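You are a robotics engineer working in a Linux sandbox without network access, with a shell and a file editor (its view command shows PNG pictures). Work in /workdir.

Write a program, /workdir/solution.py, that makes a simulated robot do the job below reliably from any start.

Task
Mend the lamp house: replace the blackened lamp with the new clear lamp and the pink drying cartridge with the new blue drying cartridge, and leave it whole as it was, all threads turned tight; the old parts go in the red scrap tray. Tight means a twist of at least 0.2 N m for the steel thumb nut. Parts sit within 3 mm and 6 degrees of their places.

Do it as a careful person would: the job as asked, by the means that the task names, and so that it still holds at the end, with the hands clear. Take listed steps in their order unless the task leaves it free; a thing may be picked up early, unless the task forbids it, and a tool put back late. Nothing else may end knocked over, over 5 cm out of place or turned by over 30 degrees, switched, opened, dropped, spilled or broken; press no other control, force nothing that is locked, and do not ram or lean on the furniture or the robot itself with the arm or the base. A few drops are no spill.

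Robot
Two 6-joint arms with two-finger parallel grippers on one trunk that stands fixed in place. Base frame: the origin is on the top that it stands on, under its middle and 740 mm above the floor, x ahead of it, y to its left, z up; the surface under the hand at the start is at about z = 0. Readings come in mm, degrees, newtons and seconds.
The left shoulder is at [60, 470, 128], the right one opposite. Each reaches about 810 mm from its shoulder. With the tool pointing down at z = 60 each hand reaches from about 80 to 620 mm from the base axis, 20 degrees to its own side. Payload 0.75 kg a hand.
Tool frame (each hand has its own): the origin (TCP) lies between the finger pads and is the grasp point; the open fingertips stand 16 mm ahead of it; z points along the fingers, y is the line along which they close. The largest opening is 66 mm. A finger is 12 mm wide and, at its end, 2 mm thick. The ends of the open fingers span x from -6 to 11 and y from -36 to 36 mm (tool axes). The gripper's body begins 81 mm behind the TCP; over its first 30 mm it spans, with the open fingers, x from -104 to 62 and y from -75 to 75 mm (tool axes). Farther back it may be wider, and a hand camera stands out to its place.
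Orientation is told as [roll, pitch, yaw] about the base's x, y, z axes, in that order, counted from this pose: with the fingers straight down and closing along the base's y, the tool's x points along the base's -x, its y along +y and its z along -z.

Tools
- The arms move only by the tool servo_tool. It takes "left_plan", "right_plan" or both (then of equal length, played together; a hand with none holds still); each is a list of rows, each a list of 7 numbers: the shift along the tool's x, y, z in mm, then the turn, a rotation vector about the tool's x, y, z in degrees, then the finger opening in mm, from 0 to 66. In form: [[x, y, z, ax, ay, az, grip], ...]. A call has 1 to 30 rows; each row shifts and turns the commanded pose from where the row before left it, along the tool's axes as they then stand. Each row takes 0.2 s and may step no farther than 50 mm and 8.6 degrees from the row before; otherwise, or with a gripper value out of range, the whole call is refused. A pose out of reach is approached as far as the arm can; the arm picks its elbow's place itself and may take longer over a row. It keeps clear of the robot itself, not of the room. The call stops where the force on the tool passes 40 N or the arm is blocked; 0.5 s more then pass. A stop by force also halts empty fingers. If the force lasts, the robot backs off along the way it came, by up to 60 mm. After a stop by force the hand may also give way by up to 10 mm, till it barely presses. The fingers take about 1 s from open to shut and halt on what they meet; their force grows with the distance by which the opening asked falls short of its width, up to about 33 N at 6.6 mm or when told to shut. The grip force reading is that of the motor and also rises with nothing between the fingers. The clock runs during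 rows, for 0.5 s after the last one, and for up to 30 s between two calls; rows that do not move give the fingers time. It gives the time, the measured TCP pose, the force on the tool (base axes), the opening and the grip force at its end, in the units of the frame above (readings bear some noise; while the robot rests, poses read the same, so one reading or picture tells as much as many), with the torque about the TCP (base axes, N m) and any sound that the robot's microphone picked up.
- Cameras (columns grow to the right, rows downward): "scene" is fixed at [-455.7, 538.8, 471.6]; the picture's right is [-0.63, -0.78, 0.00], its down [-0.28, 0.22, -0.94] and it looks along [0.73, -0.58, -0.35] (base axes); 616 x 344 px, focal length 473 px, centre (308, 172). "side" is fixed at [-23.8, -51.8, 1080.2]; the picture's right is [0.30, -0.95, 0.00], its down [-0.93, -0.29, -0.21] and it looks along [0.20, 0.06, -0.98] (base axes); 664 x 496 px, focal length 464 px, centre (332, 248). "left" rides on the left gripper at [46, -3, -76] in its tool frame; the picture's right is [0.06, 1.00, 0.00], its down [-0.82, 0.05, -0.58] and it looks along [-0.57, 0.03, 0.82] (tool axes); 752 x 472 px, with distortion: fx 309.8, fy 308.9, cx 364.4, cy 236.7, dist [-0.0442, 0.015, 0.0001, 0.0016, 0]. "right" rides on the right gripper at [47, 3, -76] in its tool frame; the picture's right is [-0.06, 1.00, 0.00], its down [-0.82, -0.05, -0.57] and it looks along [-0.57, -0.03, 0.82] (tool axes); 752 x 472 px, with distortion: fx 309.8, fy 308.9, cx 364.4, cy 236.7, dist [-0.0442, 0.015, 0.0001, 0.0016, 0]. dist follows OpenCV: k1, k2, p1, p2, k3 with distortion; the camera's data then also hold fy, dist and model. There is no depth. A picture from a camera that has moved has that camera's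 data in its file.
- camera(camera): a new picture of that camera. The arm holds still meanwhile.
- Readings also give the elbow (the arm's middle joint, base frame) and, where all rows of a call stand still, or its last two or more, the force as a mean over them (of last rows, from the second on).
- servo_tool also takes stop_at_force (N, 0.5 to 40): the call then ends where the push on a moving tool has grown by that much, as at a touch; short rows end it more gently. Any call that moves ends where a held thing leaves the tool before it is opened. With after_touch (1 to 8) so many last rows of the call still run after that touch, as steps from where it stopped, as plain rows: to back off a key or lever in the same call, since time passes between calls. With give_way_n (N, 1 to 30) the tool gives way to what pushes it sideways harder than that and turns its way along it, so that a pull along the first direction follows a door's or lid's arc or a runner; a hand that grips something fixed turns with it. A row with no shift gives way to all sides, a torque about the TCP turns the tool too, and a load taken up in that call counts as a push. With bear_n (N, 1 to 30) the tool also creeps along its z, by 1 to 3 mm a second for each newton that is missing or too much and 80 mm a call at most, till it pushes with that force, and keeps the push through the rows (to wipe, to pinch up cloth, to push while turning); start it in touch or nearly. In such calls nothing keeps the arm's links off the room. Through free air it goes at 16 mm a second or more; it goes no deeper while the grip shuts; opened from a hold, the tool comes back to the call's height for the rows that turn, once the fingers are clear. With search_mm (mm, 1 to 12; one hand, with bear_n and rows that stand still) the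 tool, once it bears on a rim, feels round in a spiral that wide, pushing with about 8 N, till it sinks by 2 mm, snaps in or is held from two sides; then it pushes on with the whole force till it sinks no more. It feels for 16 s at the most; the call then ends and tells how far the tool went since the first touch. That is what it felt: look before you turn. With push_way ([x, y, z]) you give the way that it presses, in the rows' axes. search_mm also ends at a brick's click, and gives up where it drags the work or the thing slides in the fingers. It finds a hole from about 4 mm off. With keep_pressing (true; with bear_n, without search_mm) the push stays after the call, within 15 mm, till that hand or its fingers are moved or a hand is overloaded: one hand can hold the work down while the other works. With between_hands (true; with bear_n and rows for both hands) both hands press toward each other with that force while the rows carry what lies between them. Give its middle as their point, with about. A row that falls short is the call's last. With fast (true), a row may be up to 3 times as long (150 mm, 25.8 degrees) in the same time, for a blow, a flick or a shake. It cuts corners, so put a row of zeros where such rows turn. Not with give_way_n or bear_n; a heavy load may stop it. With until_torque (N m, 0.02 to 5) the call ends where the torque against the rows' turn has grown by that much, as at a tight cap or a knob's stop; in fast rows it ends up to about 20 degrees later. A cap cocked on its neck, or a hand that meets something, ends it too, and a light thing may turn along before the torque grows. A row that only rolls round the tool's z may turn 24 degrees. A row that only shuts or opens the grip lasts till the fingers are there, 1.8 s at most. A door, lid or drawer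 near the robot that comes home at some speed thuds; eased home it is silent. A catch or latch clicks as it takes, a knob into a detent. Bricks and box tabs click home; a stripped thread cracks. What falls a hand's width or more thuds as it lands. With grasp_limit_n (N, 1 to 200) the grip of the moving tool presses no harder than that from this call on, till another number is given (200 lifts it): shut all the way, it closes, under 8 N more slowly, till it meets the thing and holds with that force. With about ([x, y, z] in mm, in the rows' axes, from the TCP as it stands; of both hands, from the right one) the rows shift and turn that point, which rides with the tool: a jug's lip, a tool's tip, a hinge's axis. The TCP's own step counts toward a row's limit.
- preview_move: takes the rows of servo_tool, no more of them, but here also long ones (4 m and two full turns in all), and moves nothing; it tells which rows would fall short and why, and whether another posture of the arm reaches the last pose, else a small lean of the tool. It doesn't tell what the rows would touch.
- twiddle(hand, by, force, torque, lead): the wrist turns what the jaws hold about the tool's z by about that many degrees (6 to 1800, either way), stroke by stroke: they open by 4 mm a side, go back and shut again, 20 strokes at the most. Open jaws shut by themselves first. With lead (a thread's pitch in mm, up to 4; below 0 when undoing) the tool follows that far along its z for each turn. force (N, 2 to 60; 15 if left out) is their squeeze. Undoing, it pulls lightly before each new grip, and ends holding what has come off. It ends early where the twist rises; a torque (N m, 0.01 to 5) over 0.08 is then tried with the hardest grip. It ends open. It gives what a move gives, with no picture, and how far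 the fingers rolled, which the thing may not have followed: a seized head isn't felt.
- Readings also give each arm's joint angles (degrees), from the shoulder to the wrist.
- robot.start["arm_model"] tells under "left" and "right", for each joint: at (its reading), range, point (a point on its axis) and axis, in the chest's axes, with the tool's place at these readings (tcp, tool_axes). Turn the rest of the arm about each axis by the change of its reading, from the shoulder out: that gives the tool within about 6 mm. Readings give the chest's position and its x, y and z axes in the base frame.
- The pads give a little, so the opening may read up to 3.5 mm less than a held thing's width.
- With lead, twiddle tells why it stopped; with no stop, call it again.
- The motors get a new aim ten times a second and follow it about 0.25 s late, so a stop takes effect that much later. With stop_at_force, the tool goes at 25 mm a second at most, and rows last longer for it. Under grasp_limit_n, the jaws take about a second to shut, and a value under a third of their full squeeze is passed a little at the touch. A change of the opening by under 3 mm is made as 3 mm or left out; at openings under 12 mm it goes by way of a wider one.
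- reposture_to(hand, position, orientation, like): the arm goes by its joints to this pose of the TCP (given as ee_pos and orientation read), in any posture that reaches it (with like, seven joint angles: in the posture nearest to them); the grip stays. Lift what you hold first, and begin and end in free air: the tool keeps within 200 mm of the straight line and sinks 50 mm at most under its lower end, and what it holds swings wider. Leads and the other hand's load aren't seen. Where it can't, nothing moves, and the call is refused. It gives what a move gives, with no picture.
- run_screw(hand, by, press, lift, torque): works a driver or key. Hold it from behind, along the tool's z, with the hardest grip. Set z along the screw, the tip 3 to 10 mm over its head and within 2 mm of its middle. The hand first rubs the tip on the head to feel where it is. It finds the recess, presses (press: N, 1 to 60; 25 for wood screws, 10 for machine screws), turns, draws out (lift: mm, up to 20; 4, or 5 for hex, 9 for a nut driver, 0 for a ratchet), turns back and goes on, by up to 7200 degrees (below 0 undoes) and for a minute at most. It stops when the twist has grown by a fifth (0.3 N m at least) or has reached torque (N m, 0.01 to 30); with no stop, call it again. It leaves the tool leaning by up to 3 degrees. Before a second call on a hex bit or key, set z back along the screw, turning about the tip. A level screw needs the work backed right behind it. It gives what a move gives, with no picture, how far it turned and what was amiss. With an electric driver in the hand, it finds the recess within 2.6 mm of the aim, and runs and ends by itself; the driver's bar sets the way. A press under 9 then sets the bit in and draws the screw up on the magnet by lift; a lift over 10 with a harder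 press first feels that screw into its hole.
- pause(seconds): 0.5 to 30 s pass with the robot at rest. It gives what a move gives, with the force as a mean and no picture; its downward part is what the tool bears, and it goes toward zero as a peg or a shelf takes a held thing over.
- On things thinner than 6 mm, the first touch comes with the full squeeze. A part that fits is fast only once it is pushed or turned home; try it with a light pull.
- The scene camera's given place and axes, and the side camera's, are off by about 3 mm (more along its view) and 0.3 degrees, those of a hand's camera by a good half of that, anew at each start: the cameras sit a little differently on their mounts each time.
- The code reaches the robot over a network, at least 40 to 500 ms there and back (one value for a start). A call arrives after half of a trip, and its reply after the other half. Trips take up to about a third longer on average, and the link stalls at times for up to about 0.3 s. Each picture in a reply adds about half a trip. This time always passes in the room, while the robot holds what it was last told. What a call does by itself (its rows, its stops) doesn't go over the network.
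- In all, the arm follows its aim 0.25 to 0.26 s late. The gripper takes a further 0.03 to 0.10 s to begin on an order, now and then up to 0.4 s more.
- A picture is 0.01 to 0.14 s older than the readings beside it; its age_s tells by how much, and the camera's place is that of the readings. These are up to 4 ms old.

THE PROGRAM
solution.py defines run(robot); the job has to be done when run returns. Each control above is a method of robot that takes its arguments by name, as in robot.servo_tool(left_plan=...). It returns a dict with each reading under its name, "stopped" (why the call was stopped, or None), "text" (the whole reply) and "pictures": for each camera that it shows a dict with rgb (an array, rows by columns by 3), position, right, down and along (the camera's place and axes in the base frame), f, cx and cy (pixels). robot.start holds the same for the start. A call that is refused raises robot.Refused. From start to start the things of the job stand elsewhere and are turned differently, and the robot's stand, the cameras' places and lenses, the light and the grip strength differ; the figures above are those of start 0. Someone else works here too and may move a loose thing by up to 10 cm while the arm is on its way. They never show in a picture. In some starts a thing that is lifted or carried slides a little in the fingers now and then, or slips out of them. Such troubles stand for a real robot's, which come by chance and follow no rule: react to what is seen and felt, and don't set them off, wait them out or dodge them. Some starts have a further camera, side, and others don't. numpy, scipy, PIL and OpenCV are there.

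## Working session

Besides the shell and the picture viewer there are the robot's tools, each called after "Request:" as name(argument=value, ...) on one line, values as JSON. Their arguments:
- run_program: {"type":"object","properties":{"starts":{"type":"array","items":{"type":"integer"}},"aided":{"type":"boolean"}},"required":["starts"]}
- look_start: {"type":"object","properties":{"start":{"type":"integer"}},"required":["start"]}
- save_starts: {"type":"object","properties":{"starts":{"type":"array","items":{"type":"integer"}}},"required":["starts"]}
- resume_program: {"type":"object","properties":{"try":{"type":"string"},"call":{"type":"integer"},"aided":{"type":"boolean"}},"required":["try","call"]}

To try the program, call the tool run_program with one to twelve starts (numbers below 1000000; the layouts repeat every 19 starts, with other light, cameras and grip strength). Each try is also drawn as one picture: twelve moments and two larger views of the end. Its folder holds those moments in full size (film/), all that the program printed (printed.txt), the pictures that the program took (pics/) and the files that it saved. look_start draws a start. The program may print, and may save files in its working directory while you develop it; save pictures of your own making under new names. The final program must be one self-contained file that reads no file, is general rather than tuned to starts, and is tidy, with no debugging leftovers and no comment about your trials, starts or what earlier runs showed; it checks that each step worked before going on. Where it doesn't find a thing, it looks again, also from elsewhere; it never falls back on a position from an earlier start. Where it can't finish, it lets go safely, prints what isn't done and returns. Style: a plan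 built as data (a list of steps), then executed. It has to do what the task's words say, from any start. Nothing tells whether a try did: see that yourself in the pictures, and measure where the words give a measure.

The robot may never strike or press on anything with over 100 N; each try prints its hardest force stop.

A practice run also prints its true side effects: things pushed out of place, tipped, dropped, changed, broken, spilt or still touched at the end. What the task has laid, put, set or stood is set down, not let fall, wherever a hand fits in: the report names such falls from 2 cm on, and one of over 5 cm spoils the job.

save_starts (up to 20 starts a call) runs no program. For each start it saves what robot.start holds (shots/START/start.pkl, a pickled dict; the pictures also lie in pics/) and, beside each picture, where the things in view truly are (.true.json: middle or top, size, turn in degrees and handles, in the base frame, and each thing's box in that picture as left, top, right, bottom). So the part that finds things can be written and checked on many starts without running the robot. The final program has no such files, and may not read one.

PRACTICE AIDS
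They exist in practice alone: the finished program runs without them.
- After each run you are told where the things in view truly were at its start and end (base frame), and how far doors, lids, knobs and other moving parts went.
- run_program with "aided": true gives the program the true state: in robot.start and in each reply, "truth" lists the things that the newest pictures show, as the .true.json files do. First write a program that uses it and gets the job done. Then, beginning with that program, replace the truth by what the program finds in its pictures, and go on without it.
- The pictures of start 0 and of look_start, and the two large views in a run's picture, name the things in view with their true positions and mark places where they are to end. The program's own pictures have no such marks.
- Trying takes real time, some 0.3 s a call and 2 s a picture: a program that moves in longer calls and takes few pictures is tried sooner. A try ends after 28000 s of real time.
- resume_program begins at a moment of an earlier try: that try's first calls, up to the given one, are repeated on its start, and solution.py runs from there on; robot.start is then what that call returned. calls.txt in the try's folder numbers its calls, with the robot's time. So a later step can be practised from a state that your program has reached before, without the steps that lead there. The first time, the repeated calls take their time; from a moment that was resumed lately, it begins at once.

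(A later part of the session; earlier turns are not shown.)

```bash
cd /workdir && ls && wc -l src/*
```

```text
__pycache__
all13.sh
all16.sh
all3.sh
build.py
dev.py
devlog.py
devsol.py
e1.py
ed.py
exp.py
fallback_059.py
final_v1.py
final_v2.py
hc.py
lampset.py
lg.sh
mont.py
nl.sh
ov.py
pics
probe.py
runs
shots
solution.py
src
st.py
start0
state_open15.pkl
state_spares15.pkl
t1.py
t10.py
t11.py
t12.py
t13.py
t14.py
t15.py
t16.py
t17.py
t18.py
t19.py
t2.py
t20.py
t21.py
t22.py
t23.py
t24.py
t25.py
t26.py
t27.py
t28.py
t29.py
t3.py
t30.py
t4.py
t5.py
t6.py
t7.py
t8.py
t9.py
v
wc.py
    88 src/a_geom.py
   467 src/b_vision.py
   300 src/c_kin.py
   243 src/d_things.py
   399 src/e_room.py
   258 src/f_eyes.py
   563 src/g_job.py
  2318 total
```

```bash
cd /workdir && cat src/e_room.py
```

```text
# ------------------------------------------------------------------ the room: places, and the ways between them

class Site:
    """A pose for a part on the table, in the tray or on the lamp house (its host), with the lift that clears it."""

    def __init__(self, local, support=None, lift=45.0, cost=0.0, floor=0.0):
        self.local, self.support, self.lift, self.cost, self.floor = local, support, lift, cost, floor
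        self.T, self.host = support.T @ local if support else local, None if floor else support


class Hop:
    """One carry of a part: the arm, the grasp, and the tool's poses at the start and at the site."""

    def __init__(self, arm, grasp, start, site, end):
        self.arm, self.grasp, self.start, self.site, self.end = arm, grasp, start, site, end


class Room:
    BACK_OFF = 65.0

    def __init__(self, arms):
        self.arms, self.fixed, self.taken, self.troubles, self.slack = arms, robot_bodies(), [], [], 0.0
        self.leaflet, self.tray, self.house, self.holder = make_leaflet(), make_tray(), make_house(), make_holder()
        self.hood, self.nuts = make_hood(), [make_nut("thumb nut") for _ in STUDS]
        self.old_lamp, self.new_lamp = make_lamp("blackened lamp", False), make_lamp("clear lamp", True)
        self.old_cartridge = make_cartridge("pink cartridge", "pink")
        self.new_cartridge = make_cartridge("blue cartridge", "blue")
        self.things = [self.leaflet, self.tray, self.house, self.holder, self.new_cartridge, self.new_lamp,
                       self.hood, *self.nuts, self.old_lamp, self.old_cartridge]
        for thing, seat in zip(self.things[6:], (HOOD_SEAT, *NUT_SEATS, LAMP_SEAT, CARTRIDGE_SEAT)):
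            thing.put(seat, self.house)

    def carried_by(self, host):
        return [thing for thing in self.things if thing.host is host]

    def whole(self, thing):
        """The shape of a thing together with what sits on it."""
        return sum((part.shape.moved(part.local[:3, 3]) for part in self.carried_by(thing)), thing.shape)

    def bodies(self, without=(), held=False):
        return self.fixed + [(thing.shape, thing.T) for thing in self.things if thing.known and thing not in without
                             and thing.host not in without and (held or not isinstance(thing.host, Arm))]

    def distance(self, points, without=()):
        return np.min([shape.distance(carry(inv(T), points)) for shape, T in self.bodies(without)], 0)

    # ---- seeing

    def prepare(self, views, thing):
        """Tell the views what may stand in front of a thing."""
        for view in views:
            links = [body for arm in self.arms if np.linalg.norm(arm.T[:3, 3] - view.eye) > 150
                     for body in arm.bodies()]
            view.blockers = self.bodies([thing], True) + links

    def patches(self, thing):
        return bare_house() if thing is self.house and self.hood.host is not thing else thing.patches

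    def search(self, thing, views, near=None, within=np.inf, way=None, but=()):
        """Look for a thing by its colours: anywhere on the table or near a place, resting in any way or a given one."""
        def allowed(xy):
            ok = (np.abs(xy - (150, 0)) < (620, 490)).all(1)
            apart = 60 if thing is self.leaflet else 0.8 * thing.high[1] - 6
            ok &= self.distance(np.c_[xy, np.full(len(xy), 12.0)], [thing]) > apart
            for wrong in but:
                ok &= np.linalg.norm(xy - wrong, axis=1) > max(22, thing.high[0] / 3)
            return ok if near is None else ok & (np.linalg.norm(xy - near[:2], axis=1) < within)

        self.prepare(views, thing)
        found = {i: patches.search(views, thing.cell, thing.yaws, allowed)
                 for i, patches in enumerate(self.patches(thing)) if way in (None, i)}
        way = max(found, key=lambda i: found[i][1] + 0.2 * (i == thing.usual))
        place, evidence = found[way]
        log("search", thing.name, way, place, evidence)
        if evidence < 0.42:
            return False
        before, thing.floor = thing.place, TRAY_FLOOR * (thing is not self.tray and self.in_tray(place))
        thing.put(flat(*place, thing.floor) @ thing.rests[way])
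        thing.face_like(before)
        if not isinstance(thing, Part):
            sigma = (8, 6, 3, 0.05, 2, 3) if thing is self.leaflet else (8, 8, 0.1, 0.05, 0.05, 4)
            fit = fit_shape(views, self.whole(thing), thing.T, sigma)
            thing.put(fit.T if fit.share > 0.45 else thing.T)
        return True

    def find(self, thing, views):
        """Search on till the edges bear out a place. Each view is fitted by itself, as its own pose is in doubt."""
        found, tried, shape = [(0.5, None)], [], self.whole(thing)
        while len(tried) < 4 and max(share for share, _ in found) < 0.8 - 0.2 * isinstance(thing, Part):
            if not self.search(thing, views, but=tried):
                break
            way, place = thing.resting()
            tried.append(place[:2])
            sigma = np.abs(np.array([(8, 8, 3), (1.5, 1.5, 5)]) @ thing.rests[way][:3, :3]).ravel()
            for T in (thing.T, thing.T @ HALF_TURN) if thing is self.holder else (thing.T,):
                fits = [best_fit(view, shape, T, sigma, [T]) for view in views]
                shown = sum(len(shape.edges(view, fit.T)[0]) for view, fit in zip(views, fits))
                found.append((sum(fit.count for fit in fits) / (shown + 20), T))
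                log("find", thing.name, place, found[-1][0], shown)
        thing.put(max(found, key=lambda entry: entry[0])[1])

    def perches(self, thing, view):
        """The likeliest poses, by its colours, of a thing that has fallen on the lamp house or the holder."""
        levels = [(self.house, 30), (self.house, 96 if self.hood.host is self.house else 43), (self.holder, 19)]
        rests, found = thing.rests, []
        if thing is self.hood:
            levels[-1] = self.house, 0
            rests = [Hood.tipped(*angles) for angles in product(range(-120, 121, 30), (-25, 0, 25))]
        self.prepare([view], thing)
        for (support, height), rest in product(levels, rests):
            if support.known and view.shows(view.project(support.middle)):
                rest, back = shifted(rest, Z * height), inv(support.T)
                place, evidence = thing.spots.resting(rest).search([view], thing.cell, thing.yaws, lambda xy: (
                    np.abs(xy @ back[:2, :2].T + back[:2, 3]) < support.high[:2] + thing.high[0]).all(1))
                if evidence > 0.35:
                    found.append((evidence, flat(*place) @ rest))
        return [T for _, T in sorted(found, key=lambda entry: -entry[0])[:12]]

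    def in_tray(self, place):
        return self.tray.known and bool((np.abs(carry(inv(self.tray.T), np.r_[place[:2], 0])[:2]) < (82, 52)).all())

    def evidence(self, thing, views):
        """How strongly each of the views bears out that a thing is still in its place."""
        self.prepare(views, thing)
        way, place = thing.resting()
        places = place + np.array([(x, y, 0) for x, y in product((-4, 0, 4), repeat=2)])
        return np.array([self.patches(thing)[way].evidence(view, places, True).max() for view in views])

    def refit(self, thing, view, reach=14, doubt=(5, 5, 2, 0.7, 0.7, 4), share=0.45, count=14):
        """Measure a free thing's pose by its edges in a hand's picture; tells the share of them that it found."""
        self.prepare([view], thing)
        way, place = thing.resting()
        fits = []
        for other in {way} if thing not in self.nuts else {way, 0, 2} if thing.fallen else {way % 2}:
            rest, doubts = thing.rests[other], np.reshape(doubt, (2, 3))
            guess = flat(*place, thing.floor) @ rest
            if thing.perched:
                guess = thing.T @ inv(thing.rests[way]) @ rest
                doubts = np.outer((1, 2), np.ones(3)) * doubts.max(1)[:, None]
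            fit = seek_shape(view, self.whole(thing), guess, np.abs(doubts @ rest[:3, :3]).ravel(), reach, level=True)
            log("refit", thing.name, fit, guess)
            fits.append((fit.share + 0.04 * (other != thing.usual) + 0.03 * (other == way), fit))
        fit = max(fits, key=lambda entry: entry[0])[1]
        if fit.share < share or fit.count < count:
            return 0.0
        thing.local = fit.T
        return fit.share

    def refind(self, thing, view, near, within, fallen=False, lenience=0.0, wrong=()):
        """Find a thing afresh in a hand's picture: of the likely poses, the one that its edges bear out best."""
        def rate(reach, doubt):
            thing.face_like(before)
            share = self.refit(thing, view, reach, (doubt, doubt, 2, 0.7, 0.7, 9), thing.sure - lenience, 35)
            apart = thing is self.hood or self.distance(thing.middle[None], [thing])[0] > 4
            apart &= all(np.linalg.norm(thing.middle - spot) > 15 for spot in wrong)
            found.append((share * apart - 0.05 * thing.perched, thing.local, thing.floor, thing.perched))

        def sure(margin):
            return max(entry[0] for entry in found) > thing.sure + margin

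        found, tried, before = [(0.0, thing.local, thing.floor, thing.perched)], [], thing.place
        if thing.known and not thing.perched:
            rate(100, 35)
        while len(tried) < 8 and not sure(0.08):
            spots = []
            for way in range(len(thing.rests)):
                if self.search(thing, [view], near, within, way, tried):
                    spots.append(thing.middle[:2])
                    rate(24, 7)
            if not spots:
                break
            tried += spots
        if fallen and not sure(0.2):
            for T in self.perches(thing, view):
                thing.put(T, perched=True)
                thing.floor = 0.0
                rate(24, 7)
        share, thing.local, thing.floor, thing.perched = max(found, key=lambda entry: entry[0])
        return share

    def refit_round(self, thing, view):
        """Measure the neighbours of a thing too, so that the gaps between them are right."""
        for other in self.things[1:]:
            if other is not thing and other.host is None and other.known:
                if other.shape.distance(carry(inv(other.T), carry(thing.T, thing.hull))).min() < 60:
                    self.refit(other, view, 20, share=0.62, count=50)

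    # ---- moving clear of things

    def spaces(self, arm, poses, width, load=None, without=()):
        """For each pose of the tool: the posture, the degrees to the joints' limits, and the free space
        round the fingers with their load and round the rest of the arm."""
        q, elbow, wrist, room = arm.reach(poses)
        spheres = hand_spheres(width)
        fingers = spheres[:, 3] < 10
        if load is not None:
            spheres = np.vstack([spheres, np.c_[carry(load.local, load.hull), np.zeros(len(load.hull))]])
            fingers = np.r_[fingers, np.ones(len(spheres) - len(fingers), bool)]
        ok = room > -4
        T, t = np.reshape(poses, (-1, 4, 4))[ok], np.linspace(0.15, 1, 6)[:, None]
        points = np.concatenate([spheres[:, :3] @ T[:, :3, :3].transpose(0, 2, 1) + T[:, None, :3, 3],
                                 wrist[ok, None] + t * (elbow - wrist)[ok, None]], 1)
        radii, fingers = np.r_[spheres[:, 3], np.full(6, 55.0)], np.r_[fingers, np.zeros(6, bool)]
        low = points[..., 2] - radii
        space = np.minimum(self.distance(points, without) - radii, np.where(fingers & (low > -0.5), low + 10, low))
        free = np.full((len(q), 2), -99.0)
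        free[ok] = np.c_[space[:, fingers].min(1), space[:, ~fingers].min(1)]
        return q, room, free

    def clearance(self, *arguments, **options):
        q, room, free = self.spaces(*arguments, **options)
        return q, room, free.min(1)

    def route(self, arm, goal):
        """Postures that lead the arm and its load to a pose, clear of all that is known."""
        load = next(iter(self.carried_by(arm)), None)
        width = max(arm.width, arm.grip)

        def steps(a, b):
            far, angle = gap(arm.kin.forward(np.r_[a[:5], 0]), arm.kin.forward(np.r_[b[:5], 0]))
            n = int(max(1.15 * far / 28, (1.1 * angle + abs(a[5] - b[5])) / 7.5, np.abs(a - b)[:5].max() / 7)) + 1
            return list(np.linspace(a, b, n + 1)[1:])

        def free(postures):
            _, room, space = self.spaces(arm, [arm.kin.forward(q) for q in postures], width, load)
            return np.where(room[:, None] > -3, space, -99)

        def clear(a, b):
            path = steps(a, b)
            tool = np.array([arm.kin.forward(q)[:3, 3] for q in path])[:, None]
            need = np.minimum(*(np.minimum(space - 1 + margin / 96 * np.linalg.norm(tool - T[:3, 3], axis=2), margin)
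                                for space, T in zip(ends, (arm.T, goal))))
            return (free(path) > need).all()

        def straightened(corners):
            if len(corners) < 2:
                return []
            onward = next(i for i in range(len(corners) - 1, 0, -1) if i == 1 or clear(corners[0], corners[i]))
            return steps(corners[0], corners[onward]) + straightened(corners[onward:])

        start, end, tucked = arm.posture, arm.kin.angles(goal), arm.kin.angles(arm.home)
        ends, random = np.maximum(free([start, end]), -5), np.random.default_rng(len(self.troubles))
        trees = [[start]], [[end]]
        for tried in range(1200):
            margin = np.array([(24, 24), (24, 8), (14, 4), (4, 4)][tried // 300])
            own, other = trees[tried % 2], trees[1 - tried % 2]
            branch = own[int(len(own) * random.uniform() ** 2) * (tried > 40)]
            if tried % 300:
                aim = np.r_[branch[-1][0], tucked[1:5], branch[-1][5]] if tried > 40 and tried % 4 < 2 else other[0][0]
                way = random.uniform(0, 0.6) * (aim - branch[-1]) * random.integers(0, 2, 6).clip(tried % 3 > 0)
                aside = random.normal((0, 0, 90), 45, 3) * min(0.25 + tried / 80, random.uniform(0.2, 1.6))
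                via = arm.kin.angles(shifted(arm.kin.forward(branch[-1] + way), aside))
                if (free([via]) < 0.6 * margin).any() or not clear(branch[-1], via):
                    continue
                own.append(branch := branch + [via])
            for partner in other[:1] + sorted(other[1:], key=lambda chain: np.abs(chain[-1] - branch[-1]).sum())[:2]:
                if clear(branch[-1], partner[-1]):
                    corners = branch + partner[::-1]
                    log("route", arm.side, tried, ends.ravel()) if tried > 100 else 0
                    return straightened(corners[::-1] if tried % 2 else corners)
        raise Hitch(f"no free way for the {arm.side} arm")

    def vantages(self, arm, target, distance):
        """Free poses from which the hand's camera has a place in view, and their postures."""
        outward = heading(target - arm.kin.shoulder)
        tilts = [np.zeros(3)] + [turn(Z * (outward + way)) @ Y * -tilt for way, tilt in
                                 ((0, 25), (0, 45), (60, 35), (-60, 35), (100, 30), (-100, 30), (180, 15))]
        poses = np.array([pose(target, turn(tilt) @ turn(Z * (outward + yaw)) @ DOWN) @ pose((8, 0, -distance))
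                          for tilt in tilts for yaw in range(-135, 136, 45)])
        q, room, free = self.clearance(arm, poses, 66)
        good = (room > 6) & (free > 28)
        return poses[good], q[good]

    # ---- where parts can be set down, and how they get there

    def is_taken(self, spot):
        """Whether something unseen was felt to be in the way there."""
        return any(np.hypot(*(spot - other)[:2]) < 45 for other in self.taken)

    def table_sites(self, part, costs, count, lying=False):
        """The best free sites on the table, which surely extends between the things that stand on it."""
        feet = [(x, y) for x in (-55, 170) for y in (-470, 470)]
        outline = np.vstack([feet] + [carry(thing.T, thing.corners)[:, :2] for thing in self.things
                                      if thing.known and thing.host is None])
        sides = ConvexHull(outline).equations
        spots = np.array([(x, y, 0.0) for x in range(-300, 640, 30) for y in range(-360, 361, 30)])
        spots = spots[[not self.in_tray(p) and not self.is_taken(p) for p in spots]]
        way = 1 if lying else part.usual
        rests = [flat(0, 0, yaw) @ part.rests[way] for yaw in range(0, 360, 30 if way or part is self.hood else 360)]
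        points = spots[:, None, None] + np.array([carry(rest, part.hull) for rest in rests])
        inside = -(points[..., :2] @ sides[:, :2].T + sides[:, 2]).max((2, 3))
        space = self.distance(points, [part]).min(2)
        total = costs(spots)[:, None] + np.clip((55 - space) / 15, 0, 3) + np.clip((60 - inside) / 40, 0, 2)
        total[(space < 20) | (inside < 0)] = np.inf
        return [Site(shifted(rests[k], spots[i]), cost=total[i, k]) for i in np.argsort(total.min(1))[:count]
                for k in np.flatnonzero(np.isfinite(total[i]))]

    def tray_sites(self, part):
        sites = []
        for x, y, yaw in product(range(-54, 55, 18), (-20, 0, 20), range(0, 360, 30)):
            site = Site(flat(x, y, yaw, TRAY_FLOOR) @ part.rests[1], self.tray, 50, max(36 - abs(x), 0) / 3, TRAY_FLOOR)
            axis = carry(site.T, np.outer(np.linspace(0.1, 0.9, 5), Z * part.high[2]))
            if self.distance(axis + Z * 4, [part]).min() > part.high[0] + 3 and not self.is_taken(axis[2]):
                sites.append(site)
        return sites

    def house_site(self, part, seat):
        return Site(seat, self.house, 36.0 if part in self.nuts else 88.0)

    def own_site(self, part):
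        if part.host is self.house:
            return self.house_site(part, part.local)
        return Site(part.T, lift=90.0 if part.perched or (part is self.hood and part.T[2, 2] < 0.9) else 45.0)

    def access(self, arm, part, grasp, sites):
        """For each site, the cost of holding the part there in this grasp, and the tool's pose."""
        numbers, tools = zip(*[(i, site.T @ SPUN[spin] @ grasp.T) for i, site in enumerate(sites)
                               for spin in (part.SPINS if abs(site.T[2, 2]) > 0.7 else (0,))])
        numbers, tools = np.array(numbers), np.array(tools)
        lifts = np.array([site.lift for site in sites])[numbers, None] * Z
        backs = -self.BACK_OFF * tools[:, :3, 2]
        stages = [(share * way, width) for share in (0, 1, 0.4)
                  for way, width in ((backs, grasp.opening), (lifts, grasp.width))]
        cost, posture = np.where(tools[:, 2, 2] < -0.25, grasp.cost, np.inf), np.zeros((len(tools), 6))
        for k, (shift, width) in enumerate(stages):
            alive = np.flatnonzero(np.isfinite(cost))
            if len(alive):
                poses = tools[alive]
                poses[:, :3, 3] += shift[alive]
                q, room, free = self.clearance(arm, poses, width, without=[part])
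                posture[alive] = q if k == 0 else posture[alive]
                tight = (np.clip(1 - room / 20, 0, 1) ** 2 + 2 * np.clip(1 - free / 14, 0, 1) ** 2
                         + np.clip(3 - free, 0, 6) / 2)
                possible = (np.minimum(room, free) > -self.slack) & (np.abs(q - posture[alive]).max(1) < 60)
                cost[alive] += np.where(possible, tight * (1 if k < 2 else 0.7), np.inf)
        lens, feet = (tools @ arm.mount)[:, :3, 3], np.array([site.T[:3, 3] for site in sites])[numbers] + 12 * Z
        alive = np.isfinite(cost)
        sight = lens[alive, None] + np.linspace(0.05, 0.65, 13)[:, None] * (feet - lens)[alive, None]
        hidden = np.clip(1 - self.distance(sight, [part]).min(1) / 16, 0, 1)
        cost[alive] += 3 * hidden + 8 * hidden ** 2 * (sites[0].host is not None and part.host is not self.house)
        for stall in arm.stalls:
            cost += 6 * (np.linalg.norm((tools - stall)[:, :3] @ (0, 0, -80, 1), axis=1) < 85)
        cost += np.abs(posture[:, 5]) / 400 + np.abs(posture[:, 3]) / 100
        best = [np.flatnonzero(numbers == i)[np.argmin(cost[numbers == i])] for i in range(len(sites))]
        return cost[best], tools[best]

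    def plan(self, part, goals, house_arm, held=None):
        """The first hop of the best way to a goal: at once, or through one or two regrasps on the table."""
        def costs(spots):
            return sum(np.linalg.norm(spots[:, :2] - p[:2], axis=1) for p in (part.middle, goals[0].T[:3, 3])) / 250

        @lru_cache(maxsize=None)
        def layer(name):
            if name == "start":
                return [self.own_site(part)]
            if name == "goal":
                return goals
            return self.table_sites(part, costs, 30 + int(25 * self.slack), name == "lying")

        @lru_cache(maxsize=None)
        def table(option, name):
            (arm, grasp), sites = option, layer(name)
            from_above = arm is house_arm and grasp.T[2, 2] <= -0.99
            fits_house = grasp.cost < Grasp.AWKWARD and (from_above or not part.stands)
            if not sites or (sites[0].host and not fits_house):
                return np.full(max(len(sites), 1), np.inf), None
            cost, tools = self.access(arm, part, grasp, sites)
            return cost + np.array([site.cost for site in sites]) / 2 + 2 * self.troubles.count((part, *option)), tools

        def after(names):
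            """For each site of the first layer, the cost of going on from there through the others."""
            if len(names) == 1:
                return 0.0
            onward = {option: (table(option, names[1])[0] + after(names[1:])).min() for option in options}
            return np.min([table(o, names[0])[0] + 5 + onward[o] for o in options if np.isfinite(onward[o])]
                          or [np.inf], 0)

        options = [(arm, grasp) for arm, grasp in product(self.arms, part.grasps) if grasp.cost < Grasp.AWKWARD]
        firsts = {held: 0.0} if held else {o: table(o, "start")[0][0] for o in product(self.arms, part.grasps)}
        firsts = {o: firsts[o] for rank, o in enumerate(sorted(firsts, key=firsts.get))
                  if np.isfinite(firsts[o]) and (o in options or rank < 6)}
        ways = [("goal",), ("table", "goal"), ("table", "table", "goal")]
        if part in self.nuts:
            ways[2:] = ("lying", "goal"), ("lying", "table", "goal")
        best, least = None, np.inf
        for names in ways:
            if least > 7 * len(names) - 3 and firsts:
                onward = after(names)
                for option, first in firsts.items():
                    cost, tools = table(option, names[0])
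                    i = int(np.argmin(cost + onward))
                    if first + (cost + onward)[i] < least:
                        least = first + (cost + onward)[i]
                        start = None if held else table(option, "start")[1][0]
                        best = Hop(*option, start, layer(names[0])[i], tools[i])
        log("plan", part.name, best, least)
        return best
```

```bash
cd /workdir && cat src/f_eyes.py
```

```text
# ------------------------------------------------------------------ finding the things and calibrating the arms

class Eyes:
    """Keeps the room's model true to the pictures."""

    ERRORS = np.array([1.5, 1.5, 1.5, 3, 3, 3, 0.4, 0.4])

    def __init__(self, robot, room):
        self.robot, self.room = robot, room
        self.cameras = [name for name in robot.start["pictures"] if name not in ("left", "right")]
        self.sightings, self.priors = [], {}

    def fixed_views(self):
        return [View(self.robot.camera(camera=name)["pictures"][name]) for name in self.cameras]

    def travel(self, arm, goal):
        """Send the other arm home and take this one to a pose."""
        for mover, T in [(other, other.home) for other in self.room.arms if other is not arm] + [(arm, goal)]:
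            if gap(mover.T, T)[0] > (1 if mover is arm else 50) or (mover is arm and gap(mover.T, T)[1] > 1):
                path = self.room.route(mover, T)
                for stretch in (path[:-3], path[-3:]) if mover is arm and len(path) > 5 else (path,):
                    mover.follow(stretch, 32)

    def wake(self):
        """Raise the hands over all that stands on the table, and let the cameras find their fingers."""
        for arm in self.room.arms:
            arm.grip = 66.0
            way = arm.home[:3, 3] - arm.T[:3, 3]
            raised = np.array([shifted(arm.T, Z * max(way[2], 1) + share * way * (1, 1, 0))
                               for share in np.linspace(0, 1, 21)])
            arm.go(raised[np.argmax(arm.reach(raised)[3] > 3)], 30)
            inward = -np.sign(arm.home[1, 3])
            for yaw in (0, 40, 80):
                arm.go(pose(arm.home[:3, 3], turn(Z * yaw * inward) @ DOWN), 30)
                if arm.find_fingers():
                    break

    def sight(self, arm, view, landmark, reach):
        """Note where a hand's picture shows a landmark, whatever the arm's readings say."""
        self.room.prepare([view], landmark)
        view.blockers = [] if reach > 30 else view.blockers
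        fit = seek_shape(view, self.room.whole(landmark), landmark.T, (15, 15, 15, 4, 4, 4), reach)
        log("sight", arm.side, landmark.name, fit, landmark.T)
        if fit.share < 0.55 or fit.count < 50 or gap(fit.T, landmark.T)[1] > 14:
            return False
        weight = np.linalg.cholesky(np.linalg.inv(2 * fit.doubt + np.diag(np.square([0.5] * 3 + [0.15] * 3)))).T
        self.sightings.append((arm, arm.q, landmark, inv(arm.T) @ fit.T, weight))
        self.priors.setdefault(landmark, (flat(*landmark.resting()[1]), np.array([40, 40, 6])))
        return True

    def calibrate(self):
        """Fit the errors of the joints and the places of the landmarks to all sightings."""
        arms, marks = self.room.arms, list(self.priors)

        def unpack(x):
            return (dict(zip(arms, x[:16].reshape(2, 8) * self.ERRORS)),
                    {mark: self.priors[mark][0] @ flat(*(self.priors[mark][1] * own))
                     for mark, own in zip(marks, x[16:].reshape(-1, 3))})

        def misses(x):
            errors, places = unpack(x)
            rows = [x]
            for arm, q, mark, seen, weight in self.sightings:
                off = inv(arm.kin.forward(arm.kin.bent(q, errors[arm])) @ seen) @ places[mark]
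                miss = weight @ np.r_[off[:3, 3], turn_of(off[:3, :3])]
                rows.append(miss / (1 + miss @ miss / 40) ** 0.25)
            return np.concatenate(rows)

        errors, places = unpack(least_squares(misses, np.zeros(16 + 3 * len(marks)), max_nfev=30).x)
        for arm in arms:
            arm.errors = errors[arm]
        for mark in marks:
            mark.put(places[mark])
        log("errors", errors[arms[0]], errors[arms[1]])

    def overview(self):
        """Pictures from high above with both hands, placed by what they show of the tray and the house."""
        room, shots = self.room, []
        for arm in room.arms:
            mirror = np.array([1, np.sign(arm.home[1, 3]), 1])
            poses = np.array([pose((x, y, 335) * mirror, turn(Z * yaw) @ turn(Y * tilt) @ DOWN) for x, y, yaw, tilt in
                              product(range(-90, 451, 60), range(100, 401, 60), range(0, 360, 30), (-25, -10, 5))])
            _, reach, free = room.clearance(arm, poses, 66)
            poses = poses[(reach > 8) & (free > 28)]
            lenses = poses @ arm.mount
            for target in np.array([(170, 60, 0), (400, 100, 0), (130, 230, 0), (-60, 110, 0)]) * mirror:
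                sights = np.einsum("nij,ni->nj", lenses[:, :3, :3], target - lenses[:, :3, 3])
                misses = np.linalg.norm(unit(sights) - unit((0, -0.25, 1)), axis=1)
                self.travel(arm, poses[np.argmin(misses + np.linalg.norm(sights, axis=1) / 400)])
                shots.append((arm, arm.q, self.orient(arm)))
        for arm, q, view in shots:
            view.T = arm.kin.forward(arm.kin.bent(q, arm.errors)) @ arm.mount
        return [view for _, _, view in shots]

    def orient(self, arm):
        """Take a picture with a hand that is barely calibrated, and learn from the landmarks in it."""
        room, view = self.room, arm.look()
        for mark in (room.tray, room.house):
            if mark in self.priors:
                seen = self.sight(arm, view, mark, 30 if any(sighting[0] is arm for sighting in self.sightings) else 70)
            else:
                seen = (room.search(mark, [view]) and view.shows(view.project(carry(mark.T, mark.hull))).mean() > 0.75
                        and self.sight(arm, view, mark, 12))
            if seen:
                self.calibrate()
                view.T = arm.T @ arm.mount
            elif mark not in self.priors:
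                mark.put(None)
        return view

    def survey(self):
        """Find the six things that stand on the table; a fixed camera that looks down on them anchors the landmarks."""
        room, fixed = self.room, self.fixed_views()
        self.sightings, self.priors = [], {}
        self.calibrate()
        for thing in room.things[:6]:
            thing.put(None)
        views = fixed + self.overview()
        for thing in room.things[:6]:
            if thing not in self.priors:
                room.find(thing, views)
        for thing in (room.house, room.tray):
            if not thing.known:
                raise Hitch(f"the {thing.name} is not to be seen")
        for mark in (room.tray, room.house, room.holder):
            before = mark.place
            if mark.known and any(view.T[2, 2] < -0.6 for view in fixed) and room.search(mark, fixed, mark.middle, 30):
                if gap(mark.T, before)[1] < 6:
                    self.priors[mark] = (flat(*mark.resting()[1]), np.array([4, 4, 1]))
                mark.put(before)

    def tune(self, arm):
        """Look at the nearest landmarks from the postures that tell most about the arm's errors."""
        room = self.room
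        marks = sorted((m for m in (room.house, room.holder, room.tray) if m.known),
                       key=lambda m: np.linalg.norm(m.middle - arm.kin.shoulder)
                       - 150 * (m is room.house) + 60 * (m is room.tray))
        choices = []
        for mark in marks[:2]:
            for T, q in zip(*room.vantages(arm, mark.T[:3, 3] + Z * 0.6 * mark.high[2], 135)):
                back = inv(mark.T)
                offs = [back @ arm.kin.forward(arm.kin.bent(q, 0.1 * e)) @ inv(T) @ mark.T
                        for e in np.diag(self.ERRORS)]
                slopes = np.array([np.r_[off[:3, 3], 2 * turn_of(off[:3, :3])] for off in offs]) * 10
                choices.append((mark, T, q, slopes @ slopes.T))
        known, seen = np.eye(8), 0
        for _ in range(9):
            if seen == 5 or not choices:
                break
            gains = [np.linalg.slogdet(known + gain)[1] - np.abs(q - arm.posture).max() / 250
                     + 6 * (seen == 0) * (mark is marks[0]) + 30 * (seen == 0) * -T[2, 2]
                     for mark, T, q, gain in choices]
            mark, T, _, gain = choices.pop(int(np.argmax(gains)))
            self.travel(arm, T)
            view = arm.look()
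            if self.sight(arm, view, mark, (60, 35, 22)[min(seen, 2)]):
                self.calibrate()
                known, seen = known + gain, seen + 1
        if seen < 3:
            raise Hitch(f"the {arm.side} hand does not see its landmarks")

    def refresh(self):
        """Check with the fixed cameras that the larger things are still where they were."""
        room, views = self.room, self.fixed_views()
        for thing in room.things:
            if thing.host is None and thing.known and not thing.perched and not isinstance(thing, Part):
                evidence = room.evidence(thing, views)
                if evidence.max() < 0.2 and evidence.min() < -0.15:
                    log("moved", thing.name, evidence)
                    room.search(thing, views, thing.middle, 140, thing.resting()[0])

    def look_at(self, target, distance):
        """A picture of a place, from as straight above as the nearest hand gets; None if no hand gets there."""
        room = self.room
        for arm in sorted(room.arms, key=lambda a: np.linalg.norm(a.kin.shoulder - target)):
            poses, postures = room.vantages(arm, target, distance)
            if len(poses) and room.hood.host is not arm:
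                arm.grip = arm.grip if room.carried_by(arm) else 66.0
                self.travel(arm, poses[np.argmin(np.abs(postures - arm.posture).max(1) + 500 * poses[:, 2, 2])])
                return arm, arm.look()
        return None, None

    def without_print(self, view, thing):
        """Mask the leaflet when a small part is sought: its white face and its print look like any of them."""
        if isinstance(thing, Part) and thing.fallen and self.room.leaflet.known:
            view.hide_body(Shape().box((-222, -8, -10), (222, 5, 312)), self.room.leaflet.T)
        return view

    def hunt(self, thing):
        """Find a thing that is not where it was: with the fixed cameras, then with the hands from many places.
        A doubtful find has to stand a second, closer look."""
        room, views = self.room, [self.without_print(view, thing) for view in self.fixed_views()]
        near, before = thing.place[:3, 3] * (1, 1, 0), (thing.local, thing.floor, thing.perched)
        hints, wrong = [], []
        while len(hints) < 1 + 2 * thing.fallen and room.search(thing, views, near, 350, but=hints):
            hints.append(thing.middle[:2])
        grid = sorted(product((-120, 110, 300, 480), (-260, -90, 90, 260)), key=lambda p: np.hypot(*(p - near[:2])))
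        close = int(bool(hints) and np.linalg.norm(hints[0] - near[:2]) < 130)
        for rank, spot in enumerate([*hints[:close], near[:2], *hints[close:], *grid]):
            thing.local, thing.floor, thing.perched = before
            target = np.r_[spot, 0.0]
            _, view = self.look_at(target, 190)
            share = view and room.refind(thing, self.without_print(view, thing), target, 240,
                                         thing.fallen and rank < 7, 0.1, wrong)
            if share:
                if share > thing.sure and not thing.fallen:
                    return
                wrong.append(thing.middle)
                _, view = self.look_at(thing.middle, 150)
                if room.refind(thing, view, thing.middle, 40, thing.perched) if view else share > thing.sure:
                    return
        thing.local, thing.floor, thing.perched = before
        if not thing.known:
            raise Hitch(f"the {thing.name} is not to be seen")

    def check(self, arm, thing, reach=14, view=None, **options):
        """Measure a thing's pose with the hand's camera. If it has moved or gone, the step starts over."""
        view = view or arm.look()
        before = thing.T
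        if not (self.room.refit(thing, view, reach, **options) or self.room.refind(thing, view, thing.middle, 140)):
            thing.doubted = not isinstance(thing, Part)
            if not thing.doubted:
                thing.lose()
            raise Hitch(f"the {thing.name} is not where it was")
        far, angle = gap(before, thing.T)
        if far > 22 or angle > 22:
            raise Hitch(f"the {thing.name} has moved")
        return view

    def lose_if_gone(self, part, view):
        self.room.prepare([view], part)
        if seek_shape(view, part.shape, part.T, (3, 3, 3, 1, 1, 1), 14).share < 0.4:
            part.lose()
            raise Hitch(f"the {part.name} is no longer on the lamp house")

    def in_hand(self, arm, part):
        """Measure how a part sits between the fingers."""
        if arm.width < part.grasp.width - 7:
            raise Hitch(f"the {part.name} has slipped out")
        view = arm.look()
        sigma = np.abs(np.array([(3.5, 0.4, 3.5), (0.6, 3.5, 0.6)]) @ part.local[:3, :3]).ravel()

        def slid(ways):
            return [arm.T @ pose((x, 0, 12 + z), turn(Y * angle)) @ pose(-12 * Z) @ part.local for x, z, angle in ways]

        fit = best_fit(view, part.shape, part.T, sigma, slid(
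            [(0, 0, 0), (0, 5, 0), (0, 10, 0), (4, 3, 0), (-4, 3, 0), (0, 0, 8), (0, 0, -8)]))
        log("in hand", part.name, fit, part.T)
        if fit.share < (0.75 if part is self.room.hood else 0.43):
            fits = [fit, seek_shape(view, part.shape, part.T, 3 * sigma, 45)]
            fits += [best_fit(view, part.shape, T, sigma, [T]) for T in slid(product([0], (0, 5), range(-90, 91, 12)))]
            fit = max(fits, key=lambda f: f.share * (f.count > 25) - 0.1 * (f is not fits[0]))
            log("in hand again", part.name, fit, part.T)
        if fit.share > 0.43:
            part.put(inv(arm.T) @ fit.T, arm)
        return view
```

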